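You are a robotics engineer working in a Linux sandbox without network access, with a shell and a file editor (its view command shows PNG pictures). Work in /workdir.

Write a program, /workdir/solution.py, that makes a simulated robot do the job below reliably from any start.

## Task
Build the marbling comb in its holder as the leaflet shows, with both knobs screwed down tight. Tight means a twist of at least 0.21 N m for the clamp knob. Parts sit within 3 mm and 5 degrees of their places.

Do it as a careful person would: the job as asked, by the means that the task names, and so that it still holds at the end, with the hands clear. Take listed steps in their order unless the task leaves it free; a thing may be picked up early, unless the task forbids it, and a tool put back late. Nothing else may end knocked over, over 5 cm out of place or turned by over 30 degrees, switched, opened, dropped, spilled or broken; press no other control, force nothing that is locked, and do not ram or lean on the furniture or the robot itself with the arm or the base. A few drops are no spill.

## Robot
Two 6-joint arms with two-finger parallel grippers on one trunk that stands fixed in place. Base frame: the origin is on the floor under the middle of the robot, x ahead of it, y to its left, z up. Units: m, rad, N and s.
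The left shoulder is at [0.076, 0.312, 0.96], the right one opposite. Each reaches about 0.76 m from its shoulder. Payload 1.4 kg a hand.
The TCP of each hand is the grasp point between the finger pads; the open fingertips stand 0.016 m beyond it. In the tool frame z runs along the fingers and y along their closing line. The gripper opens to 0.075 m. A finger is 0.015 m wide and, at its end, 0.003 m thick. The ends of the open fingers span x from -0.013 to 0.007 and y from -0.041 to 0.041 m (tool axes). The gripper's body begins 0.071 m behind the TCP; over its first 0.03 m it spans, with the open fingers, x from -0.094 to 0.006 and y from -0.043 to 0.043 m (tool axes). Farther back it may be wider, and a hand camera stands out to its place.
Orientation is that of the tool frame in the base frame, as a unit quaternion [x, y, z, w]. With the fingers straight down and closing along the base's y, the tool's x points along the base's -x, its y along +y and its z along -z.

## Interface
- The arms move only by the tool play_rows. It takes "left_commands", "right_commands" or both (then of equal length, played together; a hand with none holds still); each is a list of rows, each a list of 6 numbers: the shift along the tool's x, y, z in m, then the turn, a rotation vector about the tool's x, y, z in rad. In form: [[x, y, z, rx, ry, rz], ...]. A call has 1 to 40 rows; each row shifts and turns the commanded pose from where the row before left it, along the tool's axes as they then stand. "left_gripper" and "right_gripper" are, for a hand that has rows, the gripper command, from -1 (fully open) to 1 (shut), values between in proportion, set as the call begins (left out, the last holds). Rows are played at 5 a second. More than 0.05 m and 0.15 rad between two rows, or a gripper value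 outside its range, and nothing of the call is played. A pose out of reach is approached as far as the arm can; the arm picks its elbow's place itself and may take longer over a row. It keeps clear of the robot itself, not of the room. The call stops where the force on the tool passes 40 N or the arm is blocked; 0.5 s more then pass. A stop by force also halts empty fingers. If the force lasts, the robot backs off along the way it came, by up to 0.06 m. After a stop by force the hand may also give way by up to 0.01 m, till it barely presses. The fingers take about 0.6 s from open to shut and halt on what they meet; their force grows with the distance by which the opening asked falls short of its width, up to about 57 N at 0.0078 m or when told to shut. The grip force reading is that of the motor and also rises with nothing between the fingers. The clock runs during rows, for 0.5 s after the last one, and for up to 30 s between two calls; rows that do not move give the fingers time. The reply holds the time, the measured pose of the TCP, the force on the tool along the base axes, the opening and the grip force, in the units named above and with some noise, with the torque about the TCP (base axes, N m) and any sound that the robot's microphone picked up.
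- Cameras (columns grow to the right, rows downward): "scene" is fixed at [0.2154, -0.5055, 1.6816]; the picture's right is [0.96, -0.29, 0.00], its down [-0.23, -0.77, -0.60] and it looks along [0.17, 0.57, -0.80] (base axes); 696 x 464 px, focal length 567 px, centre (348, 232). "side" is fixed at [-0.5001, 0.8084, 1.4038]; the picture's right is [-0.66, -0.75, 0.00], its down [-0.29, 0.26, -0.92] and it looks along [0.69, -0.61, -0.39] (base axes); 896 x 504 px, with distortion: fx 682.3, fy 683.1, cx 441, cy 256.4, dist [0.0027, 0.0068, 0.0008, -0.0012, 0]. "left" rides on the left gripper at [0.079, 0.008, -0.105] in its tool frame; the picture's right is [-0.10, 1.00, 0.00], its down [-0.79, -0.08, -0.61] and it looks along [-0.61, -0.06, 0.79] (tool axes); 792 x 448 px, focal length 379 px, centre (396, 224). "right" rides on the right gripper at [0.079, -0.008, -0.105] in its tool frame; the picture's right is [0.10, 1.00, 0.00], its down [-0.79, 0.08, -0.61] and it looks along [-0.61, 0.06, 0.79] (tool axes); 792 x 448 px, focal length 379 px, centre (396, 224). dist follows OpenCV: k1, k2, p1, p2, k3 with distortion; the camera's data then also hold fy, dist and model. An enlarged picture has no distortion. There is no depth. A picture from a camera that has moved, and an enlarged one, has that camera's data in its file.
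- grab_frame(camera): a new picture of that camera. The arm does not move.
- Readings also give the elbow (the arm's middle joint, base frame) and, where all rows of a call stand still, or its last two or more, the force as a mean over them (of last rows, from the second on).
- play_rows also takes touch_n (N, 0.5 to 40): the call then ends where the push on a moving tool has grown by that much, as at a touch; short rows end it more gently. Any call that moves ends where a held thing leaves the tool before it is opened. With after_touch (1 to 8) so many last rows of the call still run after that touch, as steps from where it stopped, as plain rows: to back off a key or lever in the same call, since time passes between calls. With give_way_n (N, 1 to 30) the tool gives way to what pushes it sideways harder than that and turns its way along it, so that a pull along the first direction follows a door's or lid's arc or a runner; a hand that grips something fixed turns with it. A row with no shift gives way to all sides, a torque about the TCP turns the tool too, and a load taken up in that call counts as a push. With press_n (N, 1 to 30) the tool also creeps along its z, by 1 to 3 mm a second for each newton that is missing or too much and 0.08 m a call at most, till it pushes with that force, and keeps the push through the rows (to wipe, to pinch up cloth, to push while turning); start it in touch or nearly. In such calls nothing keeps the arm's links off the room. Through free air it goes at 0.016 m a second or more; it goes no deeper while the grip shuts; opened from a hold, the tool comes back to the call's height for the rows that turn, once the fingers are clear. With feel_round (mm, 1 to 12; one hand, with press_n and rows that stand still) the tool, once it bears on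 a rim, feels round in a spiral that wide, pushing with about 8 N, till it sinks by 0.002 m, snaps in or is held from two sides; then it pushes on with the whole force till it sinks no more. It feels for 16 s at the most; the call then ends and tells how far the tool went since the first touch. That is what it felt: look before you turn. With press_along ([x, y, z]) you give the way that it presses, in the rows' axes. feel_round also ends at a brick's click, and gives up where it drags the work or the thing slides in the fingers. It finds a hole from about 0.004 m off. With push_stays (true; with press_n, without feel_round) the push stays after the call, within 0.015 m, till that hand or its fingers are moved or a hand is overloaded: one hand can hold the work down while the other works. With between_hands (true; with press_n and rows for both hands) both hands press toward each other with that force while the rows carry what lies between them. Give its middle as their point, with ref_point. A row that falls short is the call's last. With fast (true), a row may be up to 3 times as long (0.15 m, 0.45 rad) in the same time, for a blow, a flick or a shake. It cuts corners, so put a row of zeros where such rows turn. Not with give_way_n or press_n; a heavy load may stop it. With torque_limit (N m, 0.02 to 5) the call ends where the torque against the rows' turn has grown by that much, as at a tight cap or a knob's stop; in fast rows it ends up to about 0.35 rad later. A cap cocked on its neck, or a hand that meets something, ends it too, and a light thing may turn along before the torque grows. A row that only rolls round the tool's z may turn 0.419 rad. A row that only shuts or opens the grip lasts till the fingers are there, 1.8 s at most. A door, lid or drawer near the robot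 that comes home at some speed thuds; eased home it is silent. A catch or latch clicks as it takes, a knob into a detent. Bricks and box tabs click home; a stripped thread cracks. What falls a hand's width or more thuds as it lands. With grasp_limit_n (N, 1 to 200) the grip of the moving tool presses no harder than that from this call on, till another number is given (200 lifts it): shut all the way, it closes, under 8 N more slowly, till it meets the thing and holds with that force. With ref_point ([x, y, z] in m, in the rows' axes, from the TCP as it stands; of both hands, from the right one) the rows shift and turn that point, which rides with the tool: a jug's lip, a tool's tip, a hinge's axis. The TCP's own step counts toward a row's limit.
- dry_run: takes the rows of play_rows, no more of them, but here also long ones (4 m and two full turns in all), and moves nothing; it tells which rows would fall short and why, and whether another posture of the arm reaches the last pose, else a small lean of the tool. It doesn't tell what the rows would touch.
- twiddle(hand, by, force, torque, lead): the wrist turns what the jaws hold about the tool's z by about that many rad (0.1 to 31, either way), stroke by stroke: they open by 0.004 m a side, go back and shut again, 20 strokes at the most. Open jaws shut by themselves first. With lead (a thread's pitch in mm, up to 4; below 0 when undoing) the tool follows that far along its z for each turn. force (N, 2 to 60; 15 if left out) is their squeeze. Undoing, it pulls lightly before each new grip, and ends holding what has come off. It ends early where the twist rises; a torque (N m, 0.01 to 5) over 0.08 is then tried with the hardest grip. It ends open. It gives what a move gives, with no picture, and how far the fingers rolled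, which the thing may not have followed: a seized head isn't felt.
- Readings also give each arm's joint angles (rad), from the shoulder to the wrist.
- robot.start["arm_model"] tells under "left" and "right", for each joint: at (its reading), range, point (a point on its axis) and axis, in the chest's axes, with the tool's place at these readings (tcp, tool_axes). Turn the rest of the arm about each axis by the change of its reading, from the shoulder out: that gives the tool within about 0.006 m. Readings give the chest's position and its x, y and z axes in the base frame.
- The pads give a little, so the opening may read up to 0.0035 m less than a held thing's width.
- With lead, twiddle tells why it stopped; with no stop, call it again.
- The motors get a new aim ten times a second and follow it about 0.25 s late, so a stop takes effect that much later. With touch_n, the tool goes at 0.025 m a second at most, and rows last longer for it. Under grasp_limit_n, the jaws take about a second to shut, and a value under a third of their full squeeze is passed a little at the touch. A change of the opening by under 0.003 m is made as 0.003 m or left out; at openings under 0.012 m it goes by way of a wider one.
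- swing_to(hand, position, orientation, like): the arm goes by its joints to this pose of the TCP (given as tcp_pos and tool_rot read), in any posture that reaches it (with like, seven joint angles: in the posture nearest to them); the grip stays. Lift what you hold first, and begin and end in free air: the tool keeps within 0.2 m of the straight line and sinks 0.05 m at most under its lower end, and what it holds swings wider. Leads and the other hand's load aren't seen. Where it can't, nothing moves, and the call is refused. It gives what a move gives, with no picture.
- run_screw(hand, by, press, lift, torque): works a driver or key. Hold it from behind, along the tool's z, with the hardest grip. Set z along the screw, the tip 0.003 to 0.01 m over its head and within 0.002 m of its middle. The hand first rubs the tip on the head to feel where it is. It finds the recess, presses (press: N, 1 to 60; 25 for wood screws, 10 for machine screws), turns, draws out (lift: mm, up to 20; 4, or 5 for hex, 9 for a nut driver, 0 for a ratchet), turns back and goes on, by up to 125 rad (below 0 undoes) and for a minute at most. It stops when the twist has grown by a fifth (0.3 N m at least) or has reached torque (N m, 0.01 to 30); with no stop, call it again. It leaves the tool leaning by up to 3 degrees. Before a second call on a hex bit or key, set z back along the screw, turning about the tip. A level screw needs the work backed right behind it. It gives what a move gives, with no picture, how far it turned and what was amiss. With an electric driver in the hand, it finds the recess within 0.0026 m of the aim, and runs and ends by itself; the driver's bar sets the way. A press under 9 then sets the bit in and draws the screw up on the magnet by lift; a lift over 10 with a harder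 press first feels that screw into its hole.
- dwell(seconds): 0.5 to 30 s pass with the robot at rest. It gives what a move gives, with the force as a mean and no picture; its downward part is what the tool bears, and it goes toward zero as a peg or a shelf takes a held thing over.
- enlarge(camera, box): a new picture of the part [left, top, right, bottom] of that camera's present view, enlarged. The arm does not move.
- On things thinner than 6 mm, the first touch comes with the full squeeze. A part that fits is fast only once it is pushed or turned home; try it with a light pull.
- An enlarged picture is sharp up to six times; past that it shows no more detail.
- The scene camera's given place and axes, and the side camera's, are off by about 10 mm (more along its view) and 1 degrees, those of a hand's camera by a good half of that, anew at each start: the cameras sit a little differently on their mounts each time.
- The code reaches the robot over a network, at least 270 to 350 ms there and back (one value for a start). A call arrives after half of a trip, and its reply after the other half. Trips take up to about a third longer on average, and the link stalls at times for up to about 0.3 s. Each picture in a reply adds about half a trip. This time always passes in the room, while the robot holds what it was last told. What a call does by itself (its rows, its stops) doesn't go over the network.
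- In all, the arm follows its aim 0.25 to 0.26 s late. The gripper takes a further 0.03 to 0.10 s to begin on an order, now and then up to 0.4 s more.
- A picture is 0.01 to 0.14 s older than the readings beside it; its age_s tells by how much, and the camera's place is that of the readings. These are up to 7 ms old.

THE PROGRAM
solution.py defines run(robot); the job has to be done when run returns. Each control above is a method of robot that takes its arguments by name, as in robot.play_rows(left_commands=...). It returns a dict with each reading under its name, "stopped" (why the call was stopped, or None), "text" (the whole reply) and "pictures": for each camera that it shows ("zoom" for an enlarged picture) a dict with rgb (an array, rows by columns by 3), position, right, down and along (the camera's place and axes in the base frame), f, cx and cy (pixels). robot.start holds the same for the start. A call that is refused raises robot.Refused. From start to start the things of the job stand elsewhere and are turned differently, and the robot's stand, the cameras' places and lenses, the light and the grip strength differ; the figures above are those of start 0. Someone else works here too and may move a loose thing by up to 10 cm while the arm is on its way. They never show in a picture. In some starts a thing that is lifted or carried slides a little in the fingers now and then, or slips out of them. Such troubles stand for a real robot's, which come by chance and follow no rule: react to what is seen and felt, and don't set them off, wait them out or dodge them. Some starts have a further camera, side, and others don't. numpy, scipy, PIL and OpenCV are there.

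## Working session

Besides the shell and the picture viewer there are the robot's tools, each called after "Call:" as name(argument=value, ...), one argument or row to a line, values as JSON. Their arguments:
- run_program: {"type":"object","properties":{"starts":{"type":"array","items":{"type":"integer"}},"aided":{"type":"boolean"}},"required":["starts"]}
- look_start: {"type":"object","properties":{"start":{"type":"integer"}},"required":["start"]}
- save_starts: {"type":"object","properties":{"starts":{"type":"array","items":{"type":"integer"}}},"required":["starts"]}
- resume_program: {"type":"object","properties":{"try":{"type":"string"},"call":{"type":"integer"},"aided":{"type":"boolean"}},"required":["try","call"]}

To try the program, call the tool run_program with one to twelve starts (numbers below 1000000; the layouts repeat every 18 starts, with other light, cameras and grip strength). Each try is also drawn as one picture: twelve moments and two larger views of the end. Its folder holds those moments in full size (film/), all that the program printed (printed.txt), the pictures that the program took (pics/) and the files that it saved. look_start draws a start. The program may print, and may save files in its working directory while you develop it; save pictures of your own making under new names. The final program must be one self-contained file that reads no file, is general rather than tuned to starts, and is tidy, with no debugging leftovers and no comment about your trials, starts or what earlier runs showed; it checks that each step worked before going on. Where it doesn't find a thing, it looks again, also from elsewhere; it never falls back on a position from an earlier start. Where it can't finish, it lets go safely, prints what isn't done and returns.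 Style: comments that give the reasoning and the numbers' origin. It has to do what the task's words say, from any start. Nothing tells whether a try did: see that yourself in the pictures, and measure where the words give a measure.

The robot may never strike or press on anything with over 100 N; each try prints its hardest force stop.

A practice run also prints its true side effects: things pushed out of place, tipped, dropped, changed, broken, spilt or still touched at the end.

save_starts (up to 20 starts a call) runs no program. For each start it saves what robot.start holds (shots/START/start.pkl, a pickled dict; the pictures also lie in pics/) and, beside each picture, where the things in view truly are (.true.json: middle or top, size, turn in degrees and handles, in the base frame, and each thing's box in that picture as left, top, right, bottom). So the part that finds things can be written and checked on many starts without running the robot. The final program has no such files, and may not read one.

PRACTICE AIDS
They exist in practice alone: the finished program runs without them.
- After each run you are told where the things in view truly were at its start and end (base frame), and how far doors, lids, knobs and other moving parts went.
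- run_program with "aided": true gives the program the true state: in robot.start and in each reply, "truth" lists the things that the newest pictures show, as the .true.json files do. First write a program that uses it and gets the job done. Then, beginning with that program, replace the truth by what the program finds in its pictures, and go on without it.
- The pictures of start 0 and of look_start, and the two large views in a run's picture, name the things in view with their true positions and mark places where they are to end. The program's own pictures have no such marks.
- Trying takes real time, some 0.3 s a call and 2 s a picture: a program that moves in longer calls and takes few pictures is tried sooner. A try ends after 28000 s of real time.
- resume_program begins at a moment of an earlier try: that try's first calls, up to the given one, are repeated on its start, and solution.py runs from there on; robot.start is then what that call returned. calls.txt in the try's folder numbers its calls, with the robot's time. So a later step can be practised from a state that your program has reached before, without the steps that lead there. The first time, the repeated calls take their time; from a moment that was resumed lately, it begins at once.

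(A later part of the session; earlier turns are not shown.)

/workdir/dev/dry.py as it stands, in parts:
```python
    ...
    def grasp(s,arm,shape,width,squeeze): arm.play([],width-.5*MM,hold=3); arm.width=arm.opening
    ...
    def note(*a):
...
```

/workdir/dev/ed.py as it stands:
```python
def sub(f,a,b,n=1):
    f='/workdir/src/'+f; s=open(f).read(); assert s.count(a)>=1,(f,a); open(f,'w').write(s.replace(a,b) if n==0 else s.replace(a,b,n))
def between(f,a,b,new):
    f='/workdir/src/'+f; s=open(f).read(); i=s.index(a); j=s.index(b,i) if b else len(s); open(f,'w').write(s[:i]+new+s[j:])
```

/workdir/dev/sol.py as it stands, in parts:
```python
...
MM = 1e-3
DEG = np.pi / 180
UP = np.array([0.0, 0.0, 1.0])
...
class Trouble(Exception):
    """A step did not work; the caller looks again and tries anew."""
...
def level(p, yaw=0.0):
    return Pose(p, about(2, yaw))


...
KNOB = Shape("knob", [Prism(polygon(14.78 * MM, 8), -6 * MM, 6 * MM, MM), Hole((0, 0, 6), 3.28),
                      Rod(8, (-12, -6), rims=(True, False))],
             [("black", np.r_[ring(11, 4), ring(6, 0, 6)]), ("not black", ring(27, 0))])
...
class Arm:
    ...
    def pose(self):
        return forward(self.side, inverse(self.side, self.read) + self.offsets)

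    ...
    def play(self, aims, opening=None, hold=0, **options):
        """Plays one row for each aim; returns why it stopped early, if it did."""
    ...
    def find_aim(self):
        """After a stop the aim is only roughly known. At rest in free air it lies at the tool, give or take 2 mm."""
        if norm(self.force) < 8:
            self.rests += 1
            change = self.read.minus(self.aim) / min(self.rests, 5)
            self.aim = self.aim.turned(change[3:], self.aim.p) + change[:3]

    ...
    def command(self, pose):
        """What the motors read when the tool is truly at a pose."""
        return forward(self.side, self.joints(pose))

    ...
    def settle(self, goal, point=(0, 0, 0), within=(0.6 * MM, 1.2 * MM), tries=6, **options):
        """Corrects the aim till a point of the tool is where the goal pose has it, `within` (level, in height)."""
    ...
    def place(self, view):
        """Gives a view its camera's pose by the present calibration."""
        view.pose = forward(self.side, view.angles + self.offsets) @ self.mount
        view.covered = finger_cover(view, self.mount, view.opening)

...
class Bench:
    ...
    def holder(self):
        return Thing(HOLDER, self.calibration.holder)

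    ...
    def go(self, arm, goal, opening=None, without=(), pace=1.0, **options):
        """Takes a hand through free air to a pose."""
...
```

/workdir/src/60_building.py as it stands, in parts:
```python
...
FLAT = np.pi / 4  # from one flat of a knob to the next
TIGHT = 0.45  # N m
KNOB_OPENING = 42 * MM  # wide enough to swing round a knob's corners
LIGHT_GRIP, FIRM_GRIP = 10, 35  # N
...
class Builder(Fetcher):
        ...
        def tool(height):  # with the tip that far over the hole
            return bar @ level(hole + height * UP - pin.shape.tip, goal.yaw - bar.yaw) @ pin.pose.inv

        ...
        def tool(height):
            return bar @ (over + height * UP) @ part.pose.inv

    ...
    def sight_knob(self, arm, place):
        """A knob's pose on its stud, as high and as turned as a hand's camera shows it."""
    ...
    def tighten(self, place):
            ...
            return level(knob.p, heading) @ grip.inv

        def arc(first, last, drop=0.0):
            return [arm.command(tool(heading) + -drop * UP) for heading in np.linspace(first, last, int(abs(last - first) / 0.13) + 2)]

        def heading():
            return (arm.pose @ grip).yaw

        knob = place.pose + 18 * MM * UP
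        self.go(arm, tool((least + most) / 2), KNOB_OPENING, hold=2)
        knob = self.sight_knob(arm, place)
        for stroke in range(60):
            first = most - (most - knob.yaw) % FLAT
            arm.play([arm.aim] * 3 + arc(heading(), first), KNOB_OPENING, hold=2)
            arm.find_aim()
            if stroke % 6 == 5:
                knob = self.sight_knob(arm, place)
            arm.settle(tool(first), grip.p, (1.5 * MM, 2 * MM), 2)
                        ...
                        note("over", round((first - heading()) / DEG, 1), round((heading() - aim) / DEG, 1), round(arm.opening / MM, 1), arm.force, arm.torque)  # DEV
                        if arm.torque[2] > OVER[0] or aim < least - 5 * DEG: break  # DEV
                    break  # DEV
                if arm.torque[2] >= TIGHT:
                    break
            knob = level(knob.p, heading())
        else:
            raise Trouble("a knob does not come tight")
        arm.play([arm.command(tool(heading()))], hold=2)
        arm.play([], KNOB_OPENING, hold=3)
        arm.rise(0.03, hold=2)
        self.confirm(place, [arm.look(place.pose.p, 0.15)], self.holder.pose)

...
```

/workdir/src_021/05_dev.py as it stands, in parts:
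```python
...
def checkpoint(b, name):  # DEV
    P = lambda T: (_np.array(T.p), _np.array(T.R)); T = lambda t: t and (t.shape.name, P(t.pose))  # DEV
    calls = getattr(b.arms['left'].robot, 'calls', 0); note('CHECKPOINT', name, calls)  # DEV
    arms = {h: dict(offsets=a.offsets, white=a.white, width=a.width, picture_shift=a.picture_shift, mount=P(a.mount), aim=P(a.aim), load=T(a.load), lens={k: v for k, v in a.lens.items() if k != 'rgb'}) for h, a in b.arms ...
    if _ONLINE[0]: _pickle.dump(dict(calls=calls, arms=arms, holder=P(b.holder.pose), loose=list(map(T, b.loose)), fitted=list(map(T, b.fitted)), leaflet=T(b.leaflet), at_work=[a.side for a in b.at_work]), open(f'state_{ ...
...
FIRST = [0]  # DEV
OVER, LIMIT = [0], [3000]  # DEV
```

```bash
cd /workdir; cat src/50_handling.py
```

```text
# ---------------------------------------------------------------- taking and setting down
# A grip is a part's pose in the tool frame. The camera rides under a hand that reaches out, so few
# grips suit both the place where a part lies and the one where it belongs: the planner tries them all,
# and has the part set down and taken anew if none does.

Grips = collections.namedtuple("Grips", "poses width firm fit")  # firm, fit: worth for carrying and for fitting, 0 to 1
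Plan = collections.namedtuple("Plan", "score arm grip width tool stop")  # stop: the tool's pose for setting down, if need be


def pinches(width, depths, steepest):
    """Grips across a round part, its origin at given depths along the fingers, at all tilts from its axis."""
    tilt, depth = grid(np.r_[np.arange(-177.5, 25, 7.5), np.arange(25, 75, 2.5), np.arange(75, 180, 7.5)], depths).T
    poses = Pose(np.outer(depth * MM, UP), np.swapaxes(hand_turn(0, tilt * DEG), -1, -2))
    firm = 1 - 0.03 * (depth - depths[0])
    fit = np.where((tilt >= steepest) & (tilt < 75), firm - 0.6 * ((tilt - 45) * DEG) ** 2, 0)  # at 45 degrees the camera sees most
    return Grips(poses, np.full(len(tilt), width * MM), firm, fit)


def edge_grips(width, offsets, heights):
    """Grips from above across a strip, at places along it, with the fingers' leading corner at given heights."""
    along, heading, tilt, z = grid(offsets, (-90, 90), np.arange(-10, 41, 10), heights).T
    R, corner = hand_turn(heading * DEG, tilt * DEG), np.outer(np.clip(tilt / 20, -1, 1), [6, 0, 0]) + 15.3 * UP
    poses = Pose((np.c_[0 * z, along, z] - (R @ corner[..., None])[..., 0]) * MM, R).inv
    firm = 1 - 0.3 * (along / offsets[-1]) ** 2 - 0.3 * (tilt * DEG) ** 2 - 0.04 * (z - heights[0])
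    return Grips(poses, np.full(len(z), width * MM), firm, firm)


def face_grips(underside, top, across):
    """Grips on a strip from its near side, with a level hand and one finger above the other."""
    along, heading, roll = grid((-30, 0, 30), np.arange(-50, 51, 10), (-90, 90)).T
    R = hand_turn(heading * DEG, 90 * DEG) @ about(2, roll * DEG)
    poses = Pose((np.outer(along, [0, 1, 0]) + [across, 0, (underside + top) / 2]) * MM, R).inv
    fit = 1 - 0.1 * (along / 30) ** 2 - 0.3 * (heading * DEG) ** 2
    return Grips(poses, np.full(len(fit), (top - underside) * MM), fit, fit)


GRIPS = {THICK: pinches(12, (7, 10.5, 14), 25), THIN: pinches(12, (7, 10.5, 14), 25), PEG: pinches(16, (7, 10, 12.5), 25),
         KNOB: pinches(29.6, (5, 8), 25),
         CORK: edge_grips(44, np.arange(-140, 141, 20), (-8.5, -3.3)),  # the second is for a cork on the bare table
         CLAMP: edge_grips(HANDLE_WIDTH, np.arange(-60, 61, 20), (4, 10))}
FACE_GRIPS = {CORK: face_grips(-CORK_THICKNESS, 0, -6), CLAMP: face_grips(-CLAMP_THICKNESS, HANDLE_HEIGHT, -2)}
SQUEEZE = {THICK: 20, THIN: 20, PEG: 25, KNOB: 25, CORK: 25, CLAMP: 50}  # N
PLAY = 10 * MM  # the fingers open this much wider than a part
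HOVER = 25 * MM * UP
HANDS_APART = 65 * MM  # along a strip that both hands hold
HEADINGS = np.arange(0, 360, 10) * DEG


def standing(thing):
    return thing.pose.R[2, 2] > 0.9


def stances(thing):
    """Poses that the closing fingers make a part take, with their closing line level, and how little each turns it."""
    p, axis = thing.pose.p, thing.pose.R[:, 2]
    if thing.shape in THICKNESS:  # within 5 degrees, the pads right it
        return thing.pose @ Pose(R=about(1, np.array([0, -4]) * DEG)), np.array([1, 0.8])
    if standing(thing) and thing.shape is not KNOB:
        return level(p, HEADINGS), np.ones(len(HEADINGS))
    if standing(thing):
        flat, skew = grid(np.arange(8) * np.pi / 4, np.array([-12, 0, 12]) * DEG).T
        return level(p, thing.pose.yaw + flat + skew), 1 - 3 * skew ** 2
    spin, skew = grid((0, np.pi), np.arange(-24, 25, 8) * DEG).T
    return Pose(p, about(2, bearing(axis) + skew) @ about(1, np.arccos(axis[2])) @ about(2, spin)), 1 - 2.5 * skew ** 2


def in_own_axes(pose, spread):
    """A spread (three shifts in mm, three turns in degrees) along a pose's own axes."""
    return np.kron(np.eye(2), pose.R) * np.maximum(spread, 0.01) * np.repeat([MM, DEG], 3)


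def best_of(views, thing, guesses, spread, others, by_colour=True):
    """The best fit of a part from several guesses at its pose. A knob fits well at any turn, so all are tried for it."""
    fits = []
    for guess in guesses:
        fits.append(locate(views, thing.at(guess), in_own_axes(guess, spread), others, by_colour=by_colour, tries=4))
        if fits[-1].share > 0.88 and thing.shape is not KNOB:
            break
    return max(fits, key=lambda fit: fit.score)


class Handler(Bench):
    """Takes parts up and sets them down."""

    def find(self, shape):
        for thing in self.loose:
            if thing.shape is shape:
                return thing
        raise Trouble(f"no {shape.name} is in sight")

    def nearest(self, thing):
        return min(self.arms.values(), key=lambda arm: norm(thing.pose.p - arm.base))

    # ------------------------------------------------------------ planning; scores run from 0 (impossible) to 1

    def reach(self, arm, poses, lift):
        """How well an arm reaches tool poses, and `lift` above them."""
        leeway = np.minimum(arm.leeway(poses), arm.leeway(poses + lift * UP))
        return np.clip(leeway / 0.25, 0, 1) * (1 - 0.08 * arm.joints(poses)[..., 4] ** 2)

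    def room(self, arm, poses, openings, lift, without=()):
        """How much room a hand has to come down to tool poses from `lift` above."""
        score = np.ones(len(poses.p))
        for height in sorted({0, lift / 3, lift}):
            good = score > 0
            if good.any():
                gaps = self.clearance(arm, poses[good] + height * UP, openings[good], without)
                score[good] = np.clip((gaps - MM) / (3.5 * MM), 0, score[good])
        return score

    def rate(self, arm, grips, poses, worth, openings, lift, without=()):
        """For each grip on a part that may be at any of the poses: the best score, times `worth`, and its tool pose."""
        tools = poses[None] @ grips.inv[:, None]
        bound, rows = self.reach(arm, tools, lift) * worth, np.arange(len(grips.p))
        score, choice = np.zeros(len(rows)), np.zeros(len(rows), int)
        for column in np.argsort(-bound).T:  # room is slow to reckon, so only where it can matter
            due = np.flatnonzero(bound[rows, column] > score + 0.02)
            if len(due):
                found = bound[due, column[due]] * self.room(arm, tools[due, column[due]], openings[due], lift, without)
                better = due[found > score[due]]
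                score[better], choice[better] = found[found > score[due]], column[better]
        return score, tools[rows, choice]

    def stops(self, thing):
        """Where a part can be set down to be taken anew: for each place, the poses that are alike to the fingers."""
        others = self.things([thing])
        if thing.shape in THICKNESS:  # on its own half of the rack, or on the table in front of that
            own = 38 if thing.shape is CORK else -38
            spots = np.r_[grid([own], np.arange(-48, 49, 16), [RACK_HEIGHT]), grid((-95, -125), (-50, 0, 50), [0])] * MM
            poses = self.find(RACK).pose @ level(spots[:, None] + THICKNESS[thing.shape] * UP, np.array([0, np.pi]))
            poses = poses[(self.holder.pose.inv @ poses.p[:, 0])[:, 0] > TABLE_FRONT + 0.04]
            points, others = poses[:, 0] @ thing.shape.skin[::3], [other for other in others if other.shape is not RACK]
            return poses[np.min([other.distance(points).min(-1) for other in others], 0) > 5 * MM]
        spots = self.holder.pose @ grid(np.arange(TABLE_FRONT + 0.05, 0.01, 0.015), np.arange(-0.45, 0.46, 0.015), [0.008 - BAR_HEIGHT])
        free, chosen = np.min([other.distance(spots) for other in others], 0).clip(0, 0.055), []
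        free -= 0.03 * np.min([norm(spots - arm.base) for arm in self.arms.values()], 0)
        while len(chosen) < 14 and free.max() > 0.008:
            chosen.append(spots[free.argmax()] * [1, 1, 0] + self.table * UP)
            free[norm(spots - spots[free.argmax()]) < 0.07] = 0
        if thing.shape is KNOB:  # raised on an empty block, it can be taken by a flatter hand
            chosen += [block.pose @ (-40 * MM * np.sign(block.pose.R[0, 1]) * np.eye(3)[1]) for block in self.loose if block.shape is BLOCK]
        rests = [poses[worth == 1] for poses, worth in (stances(thing.at(rest)) for rest in LYING[thing.shape])]
        poses = Pose([rest.p + at for at in chosen for rest in rests], [rest.R for _ in chosen for rest in rests])
        points = poses[:, 0] @ thing.shape.skin[::10] + 0.011 * UP
        return poses[np.min([other.distance(points).min(-1) for other in others], 0) > 0.01]

    def fitting(self, thing, goals, lift):
        """For each arm and grip: how well it brings a part to one of the goal poses."""
        grips = GRIPS[thing.shape]
        return np.array([self.rate(arm, grips.poses, goals, grips.fit[:, None], grips.width + PLAY - 2 * MM, lift, [thing])[0]
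                         for arm in self.arms.values()])

    def stowing(self, arm, thing, holds, widths):
        """For each grip: how well the arm sets a part down with it, not far from where it is, and the tool's pose for that."""
        places = self.stops(thing)
        places = Pose(places.p.reshape(-1, 3), places.R.reshape(-1, 3, 3))
        if not len(places.p):
            return np.zeros(len(widths)), None
        if thing.shape in THICKNESS:
            worth = 1 - 3 * norm(places.p - self.find(RACK).pose.p)
        else:
            worth = 1 / (1 + norm(places.p - thing.pose.p))
        return self.rate(arm, holds, places, worth, widths + PLAY, 0.04, [thing])

    def movable(self, thing):
        """For each arm and grip: how well it sets a part down somewhere."""
        grips = GRIPS[thing.shape]
        return np.array([self.stowing(arm, thing, grips.poses, grips.width)[0] * grips.firm for arm in self.arms.values()])

    def plan(self, thing, onward, stops=3):
        """How to take a part so that, with as few stops as can be, it ends in an arm and grip that `onward` scores well."""
        grips, arms = GRIPS[thing.shape], list(self.arms.values())
        openings, (poses, worth) = grips.width + PLAY, stances(thing)
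        best, via, table = None, None, None
        for count in range(stops + 1):
            takes = [self.rate(arm, grips.poses, poses, worth * value[:, None], openings, 0.04, [thing]) for arm, value in zip(arms, onward)]
            scores = np.array([score for score, _ in takes])
            a, g = np.unravel_index(scores.argmax(), scores.shape)
            if scores[a, g] > (1.25 * best.score if best else 0):
                best = Plan(scores[a, g], arms[a], grips.poses[g], grips.width[g], takes[a][1][g], via and via[a][g])
            if count == stops or best and best.score > 0.4:
                return best
            if table is None:  # how well each arm, with each grip, sets the part down at each stop or takes it there
                places = self.stops(thing)
                if not len(places.p):
                    return best
                tools = places[None] @ grips.poses.inv[:, None, None]
                table = np.array([self.reach(arm, tools, 0.04) for arm in arms])
                table[table < 0.3] = 0
                for arm, score in zip(arms, table):
                    due = np.nonzero(score)
                    score[due] *= self.room(arm, tools[due], openings[due[0]], 0, [thing])
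            there = (table * onward[..., None, None]).max((0, 1, 3)) * (1 - 0.2 * norm(places.p[:, 0] - thing.pose.p))
            both = (np.sqrt(table) * there[:, None]).reshape(onward.shape + (-1,))
            onward = both.max(-1) * grips.firm
            via = [tools[(np.arange(len(choice)),) + np.unravel_index(choice, table.shape[2:])] for choice in both.argmax(-1)]

    # ------------------------------------------------------------ doing

    def view_of(self, arm, thing, near=None, opening=0.0, strayed=0.0, shun=None):
        """Goes and takes a picture of a part from close by, and of the table as far round it as it may have `strayed`."""
        shape, strip = thing.shape, thing.shape in THICKNESS
        points = thing.pose @ (shape.skin[::len(shape.skin) // 30] if strip else shape.patches[0][1])
        if strayed:
            points = np.r_[points, thing.pose.p + ring(0.6 * strayed / MM, 0)]
        self.go(arm, self.viewpoint(arm, points, opening, near, shun, [thing]), None if arm.load else opening, hold=2)
        return arm.look(thing.pose @ (-0.01 * UP), 0.42 if strip else 0.13 + 2 * strayed)

    def identify(self, view, thing, strayed, others, by_colour=True):
        """The best fit of a loose part in a view, up to `strayed` from where it was."""
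        shape, pose, slip = thing.shape, thing.pose, 2 if by_colour else 0.4 * GIRTH[thing.shape] / MM

        def moved(x):
            return thing.pose.turned(x[..., 2:] * UP, thing.pose.p) + x * [1, 1, 0]

        def likeness(x):  # what is known to be another part of its kind does not count
            twins = sum(norm(moved(x).p - other.pose.p) < 0.02 for other in others if other.shape is shape)
            return colour_match(view, moved(x), shape.patches) - norm(x[:, :2]) - twins

        if strayed:
            pose = moved(anneal(likeness, [strayed, strayed, np.pi])[0])
        if shape in THICKNESS:
            guesses = sorted(strip_rests(thing, self.table), key=lambda rest: norm((rest.minus(pose) * [1, 1, 1, 0.03, 0.03, 0])))
            guesses, spread = guesses + [pose], [3, 4, 1.5, 0.4, 1.5, 0.7]
        elif shape is KNOB:
            guesses, spread = [pose @ level((0, 0, 0), a * DEG) for a in (0, 22.5)], [slip, slip, 0.7, 0.3, 0.3, 6]
        elif standing(thing):
            guesses, spread = [pose], [2, 2, 0.7, 1.5, 1.5, 0]
        else:  # from afar the head is found more surely than the way that the shaft points
            guesses = [pose.turned(a * DEG * UP, pose.p) for a in (0, 45, -45, 90, -90, 135, -135, 180)]
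            spread = [0.7, slip, slip, 9, slip - 1, 0]
        best = best_of([view], thing, guesses, spread, others, by_colour)
        colour = colour_match(view, best.pose, shape.patches[:1], unseen=0.6)
        note("inspect", shape.name, round(best.share, 2), best.count, round(colour, 2), (best.pose.minus(thing.pose) / UNITS).round(1), "at", (self.holder.pose.inv @ best.pose.p / MM + 71 * UP).round(1), strayed)  # DEV
        keep(view, thing.at(best.pose))  # DEV
        return best._replace(share=best.share - 0.19 * (colour < 0.15 or best.count < 40))

    def inspect(self, arm, thing, near=None, opening=0.0, strayed=0.0):
        """Finds a loose part anew. One that lies alone is sought farther round if need be, and then from elsewhere."""
        alone, eye = thing.shape is KNOB or thing.shape in LYING and not standing(thing), None
        for wider in (0, 0.07)[:1 + alone]:
            view = self.view_of(arm, thing, None if wider else near, opening, strayed + wider, eye)
            others, eye = self.things([thing]) + ([arm.held()] if arm.load else []), view.pose.p
            fits = [self.identify(view, thing, strayed + wider, others)]
            if alone and fits[0].share < 0.88:  # gloss and shadow shift the colours, so this goes by the edges in the end
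                fits.append(self.identify(view, thing, strayed + wider + 0.03, others, by_colour=False))
            best = max(fits, key=lambda fit: fit.share)
            if best.share > 0.66:
                thing.pose = best.pose
                return
        self.misses.append(thing)
        raise Trouble(f"a {thing.shape.name} is not where it was")

    def descend(self, arm, pose, point=0.01 * UP, within=0.9 * MM, up=UP):
        """Comes straight down to a tool pose that is under the hand, and settles a point of the tool there."""
        def gap():
            return arm.pose @ point - pose @ point

        arm.settle(pose + gap() @ up * up, point, (2 * MM, 5 * MM), 2)
        for _ in range(3):  # the joints' friction can pass for a touch
            if not arm.line(arm.aim_for(pose + 2 * MM * up), pace=0.3, hold=2, touch_n=12):
                break
        if norm(gap()) < 8 * MM:
            arm.settle(pose, point, (within, 0.9 * MM), 5)
        if norm(gap()) > within + 3 * MM:
            raise Trouble(f"something is in the way of the {arm.side} hand")

    def grasp(self, arm, shape, width, squeeze):
        arm.play([], 0.0, hold=3, grasp_limit_n=squeeze)
        note("took", shape.name, round(width / MM, 1), round(arm.opening / MM, 1))  # DEV
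        if abs(arm.opening - width + 1.2 * MM) > min(3 * MM, width / 2):  # the pads give a little
            arm.play([], max(width, arm.opening) + PLAY, hold=3)
            raise Trouble(f"the {arm.side} fingers missed a {shape.name}")
        arm.width = arm.opening

    def hover(self, arm, thing, tool, opening, above):
        """Brings the open fingers right over a part, by sight. Returns the tool's pose for taking it.

        The joints' play leaves a hand up to 4 mm to one side, and a knob that one finger meets first tips over.
        """
        self.go(arm, tool + above, opening, hold=2)
        for _ in range(4):
            point = tool @ (0.01 * UP)
            view = arm.look(point, 0.15)
            fit = locate([view], thing, [1.5 * MM, 1.5 * MM, MM] + [0.5 * DEG] * 3, self.things([thing]), point, by_colour=False, tries=2)
            shift = fit.pose @ (thing.pose.inv @ point) - point
            note("hover", round(fit.share, 2), fit.count, (shift / MM).round(1), (tool.R.T @ (arm.pose.p - tool.p - shift - above) / MM).round(1))  # DEV
            keep(view, thing.at(fit.pose))  # DEV
            if fit.share < 0.7:
                if colour_match(view, thing.pose, thing.shape.patches[:1], unseen=0.6) < 0.08:
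                    raise Trouble(f"a {thing.shape.name} has been moved")
                break
            thing.pose, tool = thing.pose + shift, tool + shift
            if abs((arm.pose.p - tool.p - above) @ tool.R[:, 1]) < (1.2 if thing.shape is KNOB else 2.2) * MM:
                break
            arm.line(arm.aim_for(tool + above), hold=2)
        return tool

    def take(self, thing, plan):
        arm, above = plan.arm, 0.035 * thing.pose.R[:, 2] if thing.shape is CLAMP else HOVER  # along its tall handle
        self.descend(arm, self.hover(arm, thing, plan.tool, plan.width + PLAY, above), up=unit(above))
        try:
            self.grasp(arm, thing.shape, plan.width, SQUEEZE[thing.shape])
        except Trouble:
            self.misses.append(thing)
            raise
        self.loose.remove(thing)
        arm.load = thing.at(plan.grip)
        arm.rise(0.04, pace=0.3)
        arm.check_load()

    def let_go(self, arm, rise=0.03):
        """Opens the fingers and draws them away. Returns the part, where the hand left it."""
        thing, height = arm.held(), arm.pose.p[2] + rise + HANDLE_HEIGHT * MM * (arm.load.shape is CLAMP)
        arm.play([], arm.width + PLAY, hold=3)
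        arm.load = None
        arm.rise(height - arm.pose.p[2], pace=0.4, hold=1)
        return thing

    def set_down(self, arm, tool):
        rest = tool @ arm.load.pose
        self.go(arm, tool + HOVER, hold=1)
        with contextlib.suppress(Trouble):  # a part that has slid in the fingers touches down early
            self.descend(arm, tool + 3 * MM * UP, within=1.5 * MM)
        arm.line(arm.command(arm.pose + -4.5 * MM * UP), hold=2)  # with no strain left that would make the hand jump
        arm.check_load()
        self.loose.append(self.let_go(arm).at(rest))
        return self.loose[-1]

    def put_away(self, arm):
        """Sets down whatever a hand holds, and returns it."""
        thing = arm.held()
        if thing.shape in THICKNESS and abs(arm.load.pose.R[1, 2]) > 0.7:  # a hand that holds it by its faces can't get low enough
            grips, taker = GRIPS[thing.shape], self.other(arm)
            apart = SIDE[taker.side] * (grips.poses.inv.p[:, 1] - arm.load.pose.inv.p[1]) > HANDS_APART
            best = (self.stowing(taker, thing, grips.poses, grips.width)[0] * grips.firm * apart).argmax()
            arm = self.hand_over(arm, grips.poses[best], grips.width[best])
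        score, tools = self.stowing(arm, thing, arm.load.pose[None], np.array([arm.width]))
        return self.set_down(arm, tools[0] if score[0] else self.lowering(arm))

    def lowering(self, arm):
        """Where no usual rest is in reach: a tool pose with the held part just over the table, as flat as can be."""
        x, y, heading, tilt, roll = RANDOM.uniform([TABLE_FRONT + 0.07, -0.42, -2, -0.7, -1.6], [0, 0.42, 2, 1.3, 1.6], (20000, 5)).T
        skin = arm.load.shape.skin[::len(arm.load.shape.skin) // 30]
        parts = Pose(self.holder.pose @ np.c_[x, y, 0 * x], hand_turn(heading, tilt) @ about(2, roll) @ arm.load.pose.R)
        heights = (parts @ skin)[..., 2]
        parts = (parts + np.outer(self.table + 2 * MM - heights.min(1), UP))[np.argsort(np.ptp(heights, axis=1))]
        parts = parts[self.reach(arm, parts @ arm.load.pose.inv, 0.03) > 0.3]
        parts = parts[np.min([thing.distance(parts @ skin).min(-1) for thing in self.things()], 0) > 0.015]
        tools = parts @ arm.load.pose.inv
        tools = tools[self.room(arm, tools, np.full(len(tools.p), arm.width + PLAY), 0.03) > 0.5]
        if not len(tools.p):
            raise Trouble(f"the {arm.side} hand finds no place for a {arm.load.shape.name}")
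        return tools[0]

    def meeting(self, giver, holds, grip):
        """A pose in the air where a strip that one hand `holds` can be taken by the other with a grip."""
        taker = self.other(giver)
        x, y, z, yaw = RANDOM.uniform([0.3, -0.25, 0.9, -0.8], [0.55, 0.25, 1.03, 0.8], (6000, 4)).T
        places, back = level(np.c_[x, y, z], yaw), Pose(-0.05 * UP)
        leeway = np.min([arm.leeway(places @ own.inv @ step) for arm, own in ((giver, holds), (taker, grip)) for step in (Pose(), back)], 0)
        best = np.argsort(0.1 * np.abs(yaw) + 0.3 * np.abs(y) - 0.5 * x - np.minimum(leeway, 0.25))[:800]
        best = best[leeway[best] > 0.05]
        for (arm, own), step in itertools.product(((giver, holds), (taker, grip)), (Pose(), back)):
            best = best[self.clearance(arm, places[best] @ own.inv @ step, 0.07) > 0.025]
        if not len(best):
            raise Trouble("the hands find no place to meet")
        note("meeting", places.p[best[0]], round(yaw[best[0]] / DEG), leeway[best[0]].round(2))  # DEV
        return places[best[0]]

    def hand_over(self, giver, grip, width):
        """Passes a strip to the other hand, which takes it with a grip. Returns that arm."""
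        taker, strip, back = self.other(giver), giver.load, Pose(-0.05 * UP)
        self.go(giver, self.meeting(giver, strip.pose, grip) @ strip.pose.inv, pace=0.7, hold=2)
        giver.check_load()
        tool = giver.held().pose @ grip.inv
        self.at_work.add(taker)
        self.go(taker, tool @ back, width + 0.028, hold=1)
        taker.line(taker.aim_for(tool), pace=0.4, hold=2)
        taker.settle(tool, within=(1.5 * MM, 1.5 * MM), tries=2)
        try:
            if norm(taker.pose.p - tool.p) > 5 * MM:
                raise Trouble(f"the {taker.side} hand does not get to the {strip.shape.name}")
            self.grasp(taker, strip.shape, width, SQUEEZE[CLAMP])
        except Trouble:
            taker.line(taker.aim @ back, pace=0.3)
            self.park(taker)
            raise
        taker.load, giver.load = strip.at(grip), None
        giver.play([], giver.width + 0.016, hold=3)
        giver.line(giver.aim @ back, pace=0.5)
        self.park(giver)
        return taker
```

```bash
cd /workdir; cat > dev/p1.py <<'EOF'
from ed import *
sub('60_building.py','''TIGHT = 0.45  # N m
''','''TIGHT = 0.35  # N m beyond the joints' friction: the 0.21 asked for, with room for a reading that scatters by 0.05
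''')
between('60_building.py','''        knob = place.pose + 18 * MM * UP
        self.go(arm, tool((least''','''        arm.play([arm.command(tool(heading()))], hold=2)
        arm.play([], KNOB_OPENING''','''        def swing_back():
            first = most - (most - knob.yaw) % FLAT
            arm.play([arm.aim] * 3 + arc(heading(), first), KNOB_OPENING, hold=2)
            return first

        def twist():  # in small steps, not to strip the thread; the middle one of three readings counts
            aim, readings = heading(), [0, 0]
            arm.play([], 0.0, hold=3, grasp_limit_n=FIRM_GRIP)
            while aim > least - 6 * DEG and np.median(readings[-3:]) < TIGHT:
                aim -= 2.5 * DEG
                arm.play([arm.command(tool(aim))], hold=2)
                readings.append(arm.torque[2] - np.clip(np.median(idle), 0, 0.1))
                note("twist", round((first - heading()) / DEG, 1), round((heading() - aim) / DEG, 1), round(arm.opening / MM, 1), arm.force, arm.torque, round(readings[-1], 2))  # DEV
            return np.median(readings[-3:])

        knob, idle, reached = place.pose + 18 * MM * UP, [0.05], 0.0
        self.go(arm, tool((least + most) / 2), KNOB_OPENING, hold=2)
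        knob = self.sight_knob(arm, place)
        for stroke in range(60):
            first, snug = swing_back(), reached > 0.12
            arm.find_aim()
            if snug or stroke % 6 == 5:  # it sinks by a millimetre a turn, and once snug it can slip in the fingers
                knob = self.sight_knob(arm, place)
                first = swing_back()
            arm.settle(tool(first), grip.p, (1.5 * MM, 2 * MM), 2)
            self.grasp(arm, KNOB, 0.031, LIGHT_GRIP)
            if not snug:
                snug = arm.play(arc(first, least, 1.5 * MM), hold=2, torque_limit=0.12) or heading() - least > 4 * DEG
                note("stroke", stroke, round((first - heading()) / DEG, 1), round((heading() - least) / DEG, 1), round(arm.opening / MM, 1), arm.force, arm.torque, snug)  # DEV
                idle += [] if snug else [arm.torque[2]]
            if snug or idle[-1] > np.median(idle) + 0.1 or arm.opening > arm.width + MM:
                checkpoint(self, f"snug{int(knob.p[1] > self.holder.pose.p[1])}")  # DEV
                reached = twist()
                if reached >= TIGHT:
                    break
            knob = level(knob.p, heading())
        else:
            raise Trouble("a knob does not come tight")
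''')
sub('05_dev.py','OVER, LIMIT = [0], [3000]','LIMIT = [4500]')
EOF
cd dev; python p1.py; cd ..; sed -i 's/and st\[.strokes.\]%3==0 and len(rows)==4 else 0/and st["strokes"]%3==0 and len(rows)==3 else 0/; s/1.0 if .tighten. in who/1.0 if "twist" in who/' dev/dry.py; grep -n twist dev/dry.py; grep -n "OVER\[" -r src; cat dev/e20.py; cat src/55_raking.py
```

```text
25:            r[h+'_torque']=[0,0,1.0 if "twist" in who and st['strokes'] and st["strokes"]%3==0 and len(rows)==3 else 0]
FIRST[0], OVER[0], LIMIT[0] = 13, 1.1, 1400


# ---------------------------------------------------------------- raking
# No grip reaches a part that lies behind the holder or more than about 0.64 m from an arm. The clamp bar does,
# held by the end of its handle and hung upright from a level hand. Its lower end is called the blade here; the
# blade's frame has its origin in the middle of the near lower edge, x pointing away from the hand and z up.

BLADE = grid((0, CLAMP_THICKNESS), np.linspace(-22, 22, 7), (0, 30, 60, 90)) * MM
BLADE_HEIGHTS = {THICK: (4, 7), THIN: (4, 7), PEG: (4, 7), KNOB: (5, 13)}  # mm: it must meet a head about its middle
CHANGE_OF_HANDS = 0.3  # as much toil as raking so many metres
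CELLS_X, CELLS_Y = np.arange(0.3, 0.9, 0.01), np.arange(-0.62, 0.62, 0.01)  # of charts over the table
Stroke = collections.namedtuple("Stroke", "score tool path lift end")  # path: the tool's shifts; end: where the part should get to


def read_off(chart, points):
    cells = (points[..., :2] - [CELLS_X[0], CELLS_Y[0]]) / 0.01
    return map_coordinates(chart.reshape(len(CELLS_X), -1), np.moveaxis(cells, -1, 0), order=1, mode="nearest")


def slide(free, points):
    """Parts that are pushed into something slide along it. `free` charts how far they are from touching."""
    outward = unit(np.stack([read_off(free, points + d) - read_off(free, points - d) for d in 2 * MM * np.eye(3)], -1))
    return points - outward * np.minimum(read_off(free, points), 0)[..., None]


def hung(holds):
    """The tool's pose in the blade's frame, with the end of the bar that is on the camera's side downward."""
    upright = np.array([[0, 0, -1], [1, 0, 0], [0, -1, 0]]) @ about(2, np.pi * (holds.R[0, 1] < 0))
    return Pose(STRIP_END * MM * UP, upright) @ holds.inv


class Fetcher(Handler):
    """Gets parts into a hand from wherever they lie."""

    def toil(self, thing, takers):
        """Charts the room that a part has, and for each arm how far it must rake it till one of the takers gets it easily.

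        A part moves square to the blade, and an arm can't turn the blade every way: some places are dead ends.
        """
        cells, girth = grid(CELLS_X, CELLS_Y, [self.table + 4 * MM]), GIRTH[thing.shape]
        others = [other for other in self.things([thing]) if other.shape is not CLAMP]
        free, *higher = (np.min([other.distance(cells + (z - 4) * MM * UP) for other in others], 0)
                         for z in (4, BLADE_HEIGHTS[thing.shape][1], 65))
        free = np.minimum(free, TABLE_SIDE - 0.04 - np.abs((self.holder.pose.inv @ cells)[:, 1])) - girth
        near, toil = np.flatnonzero((free > -0.015) & (norm(cells - thing.pose.p) < 0.4)), np.full(len(cells), 2.0)
        for arm in takers:
            out = (cells - arm.base)[:, :2]
            due = near[(norm(out[near]) < 0.6) & (free[near] + girth > 0.03)]
            tools = Pose(cells[due] + 0.014 * UP, hand_turn(bearing(out[due]), 40 * DEG))
            due = due[self.clearance(arm, tools, 0.04, [thing]) > 3 * MM]
            toil[due] = np.minimum(toil[due], 2 * (norm(out[due]) - 0.45).clip(0))  # the nearer, the more grips there are
        starts, ends, costs = slide(free, cells[near]), [], []
        for yaw, pushing in grid(np.arange(-120, 121, 10) * DEG, (0, 1)):
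            behind = level(starts, yaw + np.pi * pushing)  # its x points from the part to the blade
            ends.append(slide(free, starts - 0.01 * behind.R[..., 0]))
            room = [read_off(np.min(higher, 0), behind @ grid((girth, girth + 0.02), y + np.linspace(-0.022, 0.022, 5), [0])).min(-1)
                    for y in (-0.013, 0, 0.013)]
            able = (np.max(room, 0) > 3 * MM) & (norm(ends[-1] - starts) > 8 * MM)  # pushed more squarely into a wall, it jams
            tools = Pose(behind @ np.array([girth + CLAMP_THICKNESS * MM * pushing, 0, 0]) + 0.22 * UP, hand_turn(yaw, 90 * DEG))
            cost = 0.01 * (1 + pushing / 2) * np.interp(free[near], (0, 0.015), (1.5, 1))
            costs.append([np.where(able & (arm.leeway(tools) > 0.1), cost, 2) for arm in self.arms.values()])
        toils, ends, costs = np.array([toil, toil]), np.array(ends), np.swapaxes(costs, 0, 1)
        for _ in range(60):
            for toil, cost in zip(toils, costs):
                toil[near] = np.minimum(toil[near], (cost + read_off(toil, ends)).min(0))
            toils = np.minimum(toils, toils[::-1] + CHANGE_OF_HANDS)
        return free, dict(zip(self.arms.values(), toils))

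    def stroke(self, arm, holds, thing, free, toil, count=40000):
        """The best of many random strokes, with either face of the blade, or None."""
        (low, high), start = BLADE_HEIGHTS[thing.shape], np.r_[thing.pose.p[:2], self.table]
        yaw, lean, roll, aside, height, gap, length = RANDOM.uniform(
            [-2.1, -0.2, -0.16, -0.015, low * MM, 0.008, 0.015], [2.1, 0.1, 0.16, 0.015, high * MM, 0.03, 0.11], (count, 7)).T
        pushing = RANDOM.random(count) < 0.25
        way = about(2, yaw + np.pi * ~pushing)[..., 0]
        touch = start - way * (GIRTH[thing.shape] + gap)[:, None] + np.outer(height, UP)
        blades = level(touch, yaw) @ Pose(R=about(1, lean) @ about(0, roll)) @ Pose(np.c_[-CLAMP_THICKNESS * MM * pushing, aside, 0 * aside])
        tools, track_ = blades @ hung(holds), [np.tile(slide(free, start[None]), (count, 1))]
        for _ in range(8):
            track_.append(slide(free, track_[-1] + way * length[:, None] / 8))
        paths, ends = np.swapaxes(np.array(track_) - track_[0] + way * gap[:, None], 0, 1), track_[-1]
        leeway = np.minimum(arm.leeway(tools), arm.leeway(tools + paths[:, -1]))
        # Any stroke has some worth, as it turns a part that lies awkwardly.
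        worth = (read_off(toil, start[None]) - read_off(toil, ends) + 0.01).clip(0) * (leeway / 0.15).clip(0, 1)
        worth *= (1 - 1200 * aside ** 2 - 6 * roll ** 2 - 2 * lean ** 2) * (norm(np.diff(paths, axis=1)).min(1) > 0.1 * length)
        due = np.argsort(-worth)[:min(4000, np.sum(worth > 0))]
        points, others = blades[due] @ BLADE, [other for other in self.things([thing]) if other.shape is not CLAMP]
        gaps = np.minimum(points[..., 2].min(-1) - self.table + MM, thing.distance(points).min(-1) - 2 * MM)
        for shifts in [0 * paths[due, 0]] + list(np.swapaxes(paths[due, ::2], 0, 1)):
            on = np.flatnonzero(gaps > 3 * MM)
            for other in (other for other in others if other.distance(start[None])[0] < 0.18):
                gaps[on] = np.minimum(gaps[on], other.distance(points[on] + shifts[on, None]).min(-1))
        worth = worth[due] * ((gaps - 3 * MM) / (4 * MM)).clip(0, 1)
        load, without = Thing(CLAMP, holds), [thing] + [other for other in self.loose if other.shape is CLAMP]
        order = np.argsort(-worth)[:min(500, np.sum(worth > 0))]
        for share in (0, 1):
            order = order[self.clearance(arm, tools[due[order]] + share * paths[due[order], -1], HANDLE_WIDTH * MM, without) > 3 * MM]
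        for best in order[:30]:
            tool, path, lifts = tools[due[best]], paths[due[best]], np.array([0.035, 0.06, 0.09, 0.125])
            along = tool + np.r_[0 * path[:1], path[2::3]]
            if self.clearance(arm, along, HANDLE_WIDTH * MM, without, load).min() > 2 * MM:
                # It comes straight down, and goes straight up again, from where it is well clear of all.
                above = along[::3][None] + lifts[:, None, None] * UP
                gaps = np.array([self.clearance(arm, poses, HANDLE_WIDTH * MM, without, load).min() for poses in above])
                gaps = np.minimum(gaps, 0.018) * (arm.leeway(above).min(-1) > 0.02) * np.cumprod(gaps > 2 * MM)
                if gaps.max() > 0:
                    return Stroke(worth[best], tool, path, lifts[gaps.argmax()], ends[due[best]] + thing.pose.p - start)
        return None

    def raking(self, thing, free, toils):
        """For each arm and grip on the clamp bar: how well it rakes a part. The longer the bar hangs, the better."""
        grips, scores, worths = GRIPS[CLAMP], self.movable(self.find(CLAMP)), {}
        ahead = np.array([read_off(toil, thing.pose.p[None]) for toil in toils.values()])
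        note("toil", ahead.ravel().round(2))  # DEV
        for (arm, toil), score in zip(toils.items(), scores):
            for k in np.flatnonzero(score):
                tool = hung(grips.poses[k])
                kind = arm, round(tool.p[2] / 0.02), round(tool.R[2, 2], 1)
                if kind not in worths:
                    stroke = tool.p[2] > 0.16 and self.stroke(arm, grips.poses[k], thing, free, toil, 15000)
                    worths[kind] = min(1, 10 * stroke.score) * (tool.p[2] / 0.23) ** 2 if stroke else 0
                score[k] *= worths[kind]
        return scores * np.exp(8 * (ahead.min() - ahead))

    def rake(self, thing, onward):
        """Rakes a part, stroke by stroke, until it can be taken well or the other arm has to go on."""
        free, toils = self.toil(thing, [arm for arm, scores in zip(self.arms.values(), onward) if scores.any()])
        arm = self.fetch(self.find(CLAMP), self.raking(thing, free, toils))
        for _ in range(8):
            stroke = self.stroke(arm, arm.load.pose, thing, free, toils[arm])
            if stroke is None:
                break
            blade = hung(arm.load.pose).inv.p
            note("STROKE", arm.side, round(stroke.score, 3), (self.holder.pose.inv @ stroke.tool @ blade / MM + 71 * UP).round(), (stroke.path[-1] / MM).round(), round(bearing(stroke.tool.R[:, 2]) / DEG), stroke.lift, "to", (self.holder.pose.inv @ stroke.end / MM)[:2].round())  # DEV
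            self.go(arm, stroke.tool + stroke.lift * UP, hold=1)
            self.descend(arm, stroke.tool, blade, 2 * MM)
            arm.play([arm.aim_for(stroke.tool + shift) for shift in stroke.path], hold=2, touch_n=10)
            note("raked", ((arm.pose @ blade - stroke.tool @ blade - stroke.path[-1]) / MM).round(1))  # DEV
            arm.shift(-6 * MM * unit(stroke.path[0]), hold=1)
            arm.rise(stroke.lift, pace=0.3)
            arm.check_load()
            thing.pose = thing.pose + 0.75 * (stroke.end - thing.pose.p)
            self.inspect(arm, thing, arm.pose, arm.opening, norm(stroke.end - thing.pose.p) + 0.025)
            plan = self.plan(thing, onward)
            gain = read_off(toils[arm] - toils[self.other(arm)], thing.pose.p[None])[0]
            if plan and plan.score > 0.3 or gain > 0.98 * CHANGE_OF_HANDS:
                break
        self.put_away(arm)

    def fetch(self, thing, onward):
        """Gets a part into a hand, in a way that `onward` scores well. Returns the arm."""
        rakings = 2 * (thing.shape in LYING and any(other.shape is CLAMP for other in self.loose))
        for _ in range(7):
            plan = self.plan(thing, onward)
            if plan:
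                self.inspect(plan.arm, thing, plan.tool, plan.width + PLAY)
            else:
                self.inspect(self.nearest(thing), thing)
            plan = self.plan(thing, onward)
            if rakings and not (plan and plan.score > 0.15):
                rakings -= 1
                self.rake(thing, onward)
                continue
            if plan is None:
                raise Trouble(f"a {thing.shape.name} is out of reach")
            note("PLAN", thing.shape.name, plan.arm.side, round(plan.score, 2), plan.grip.inv.p / MM, (turn_vector(plan.grip.R) / DEG).round(), plan.stop and plan.stop.p)  # DEV
            self.take(thing, plan)
            if plan.stop is None:
                return plan.arm
            thing = self.set_down(plan.arm, plan.stop)
        raise Trouble(f"a {thing.shape.name} does not stay as it is set down")
```

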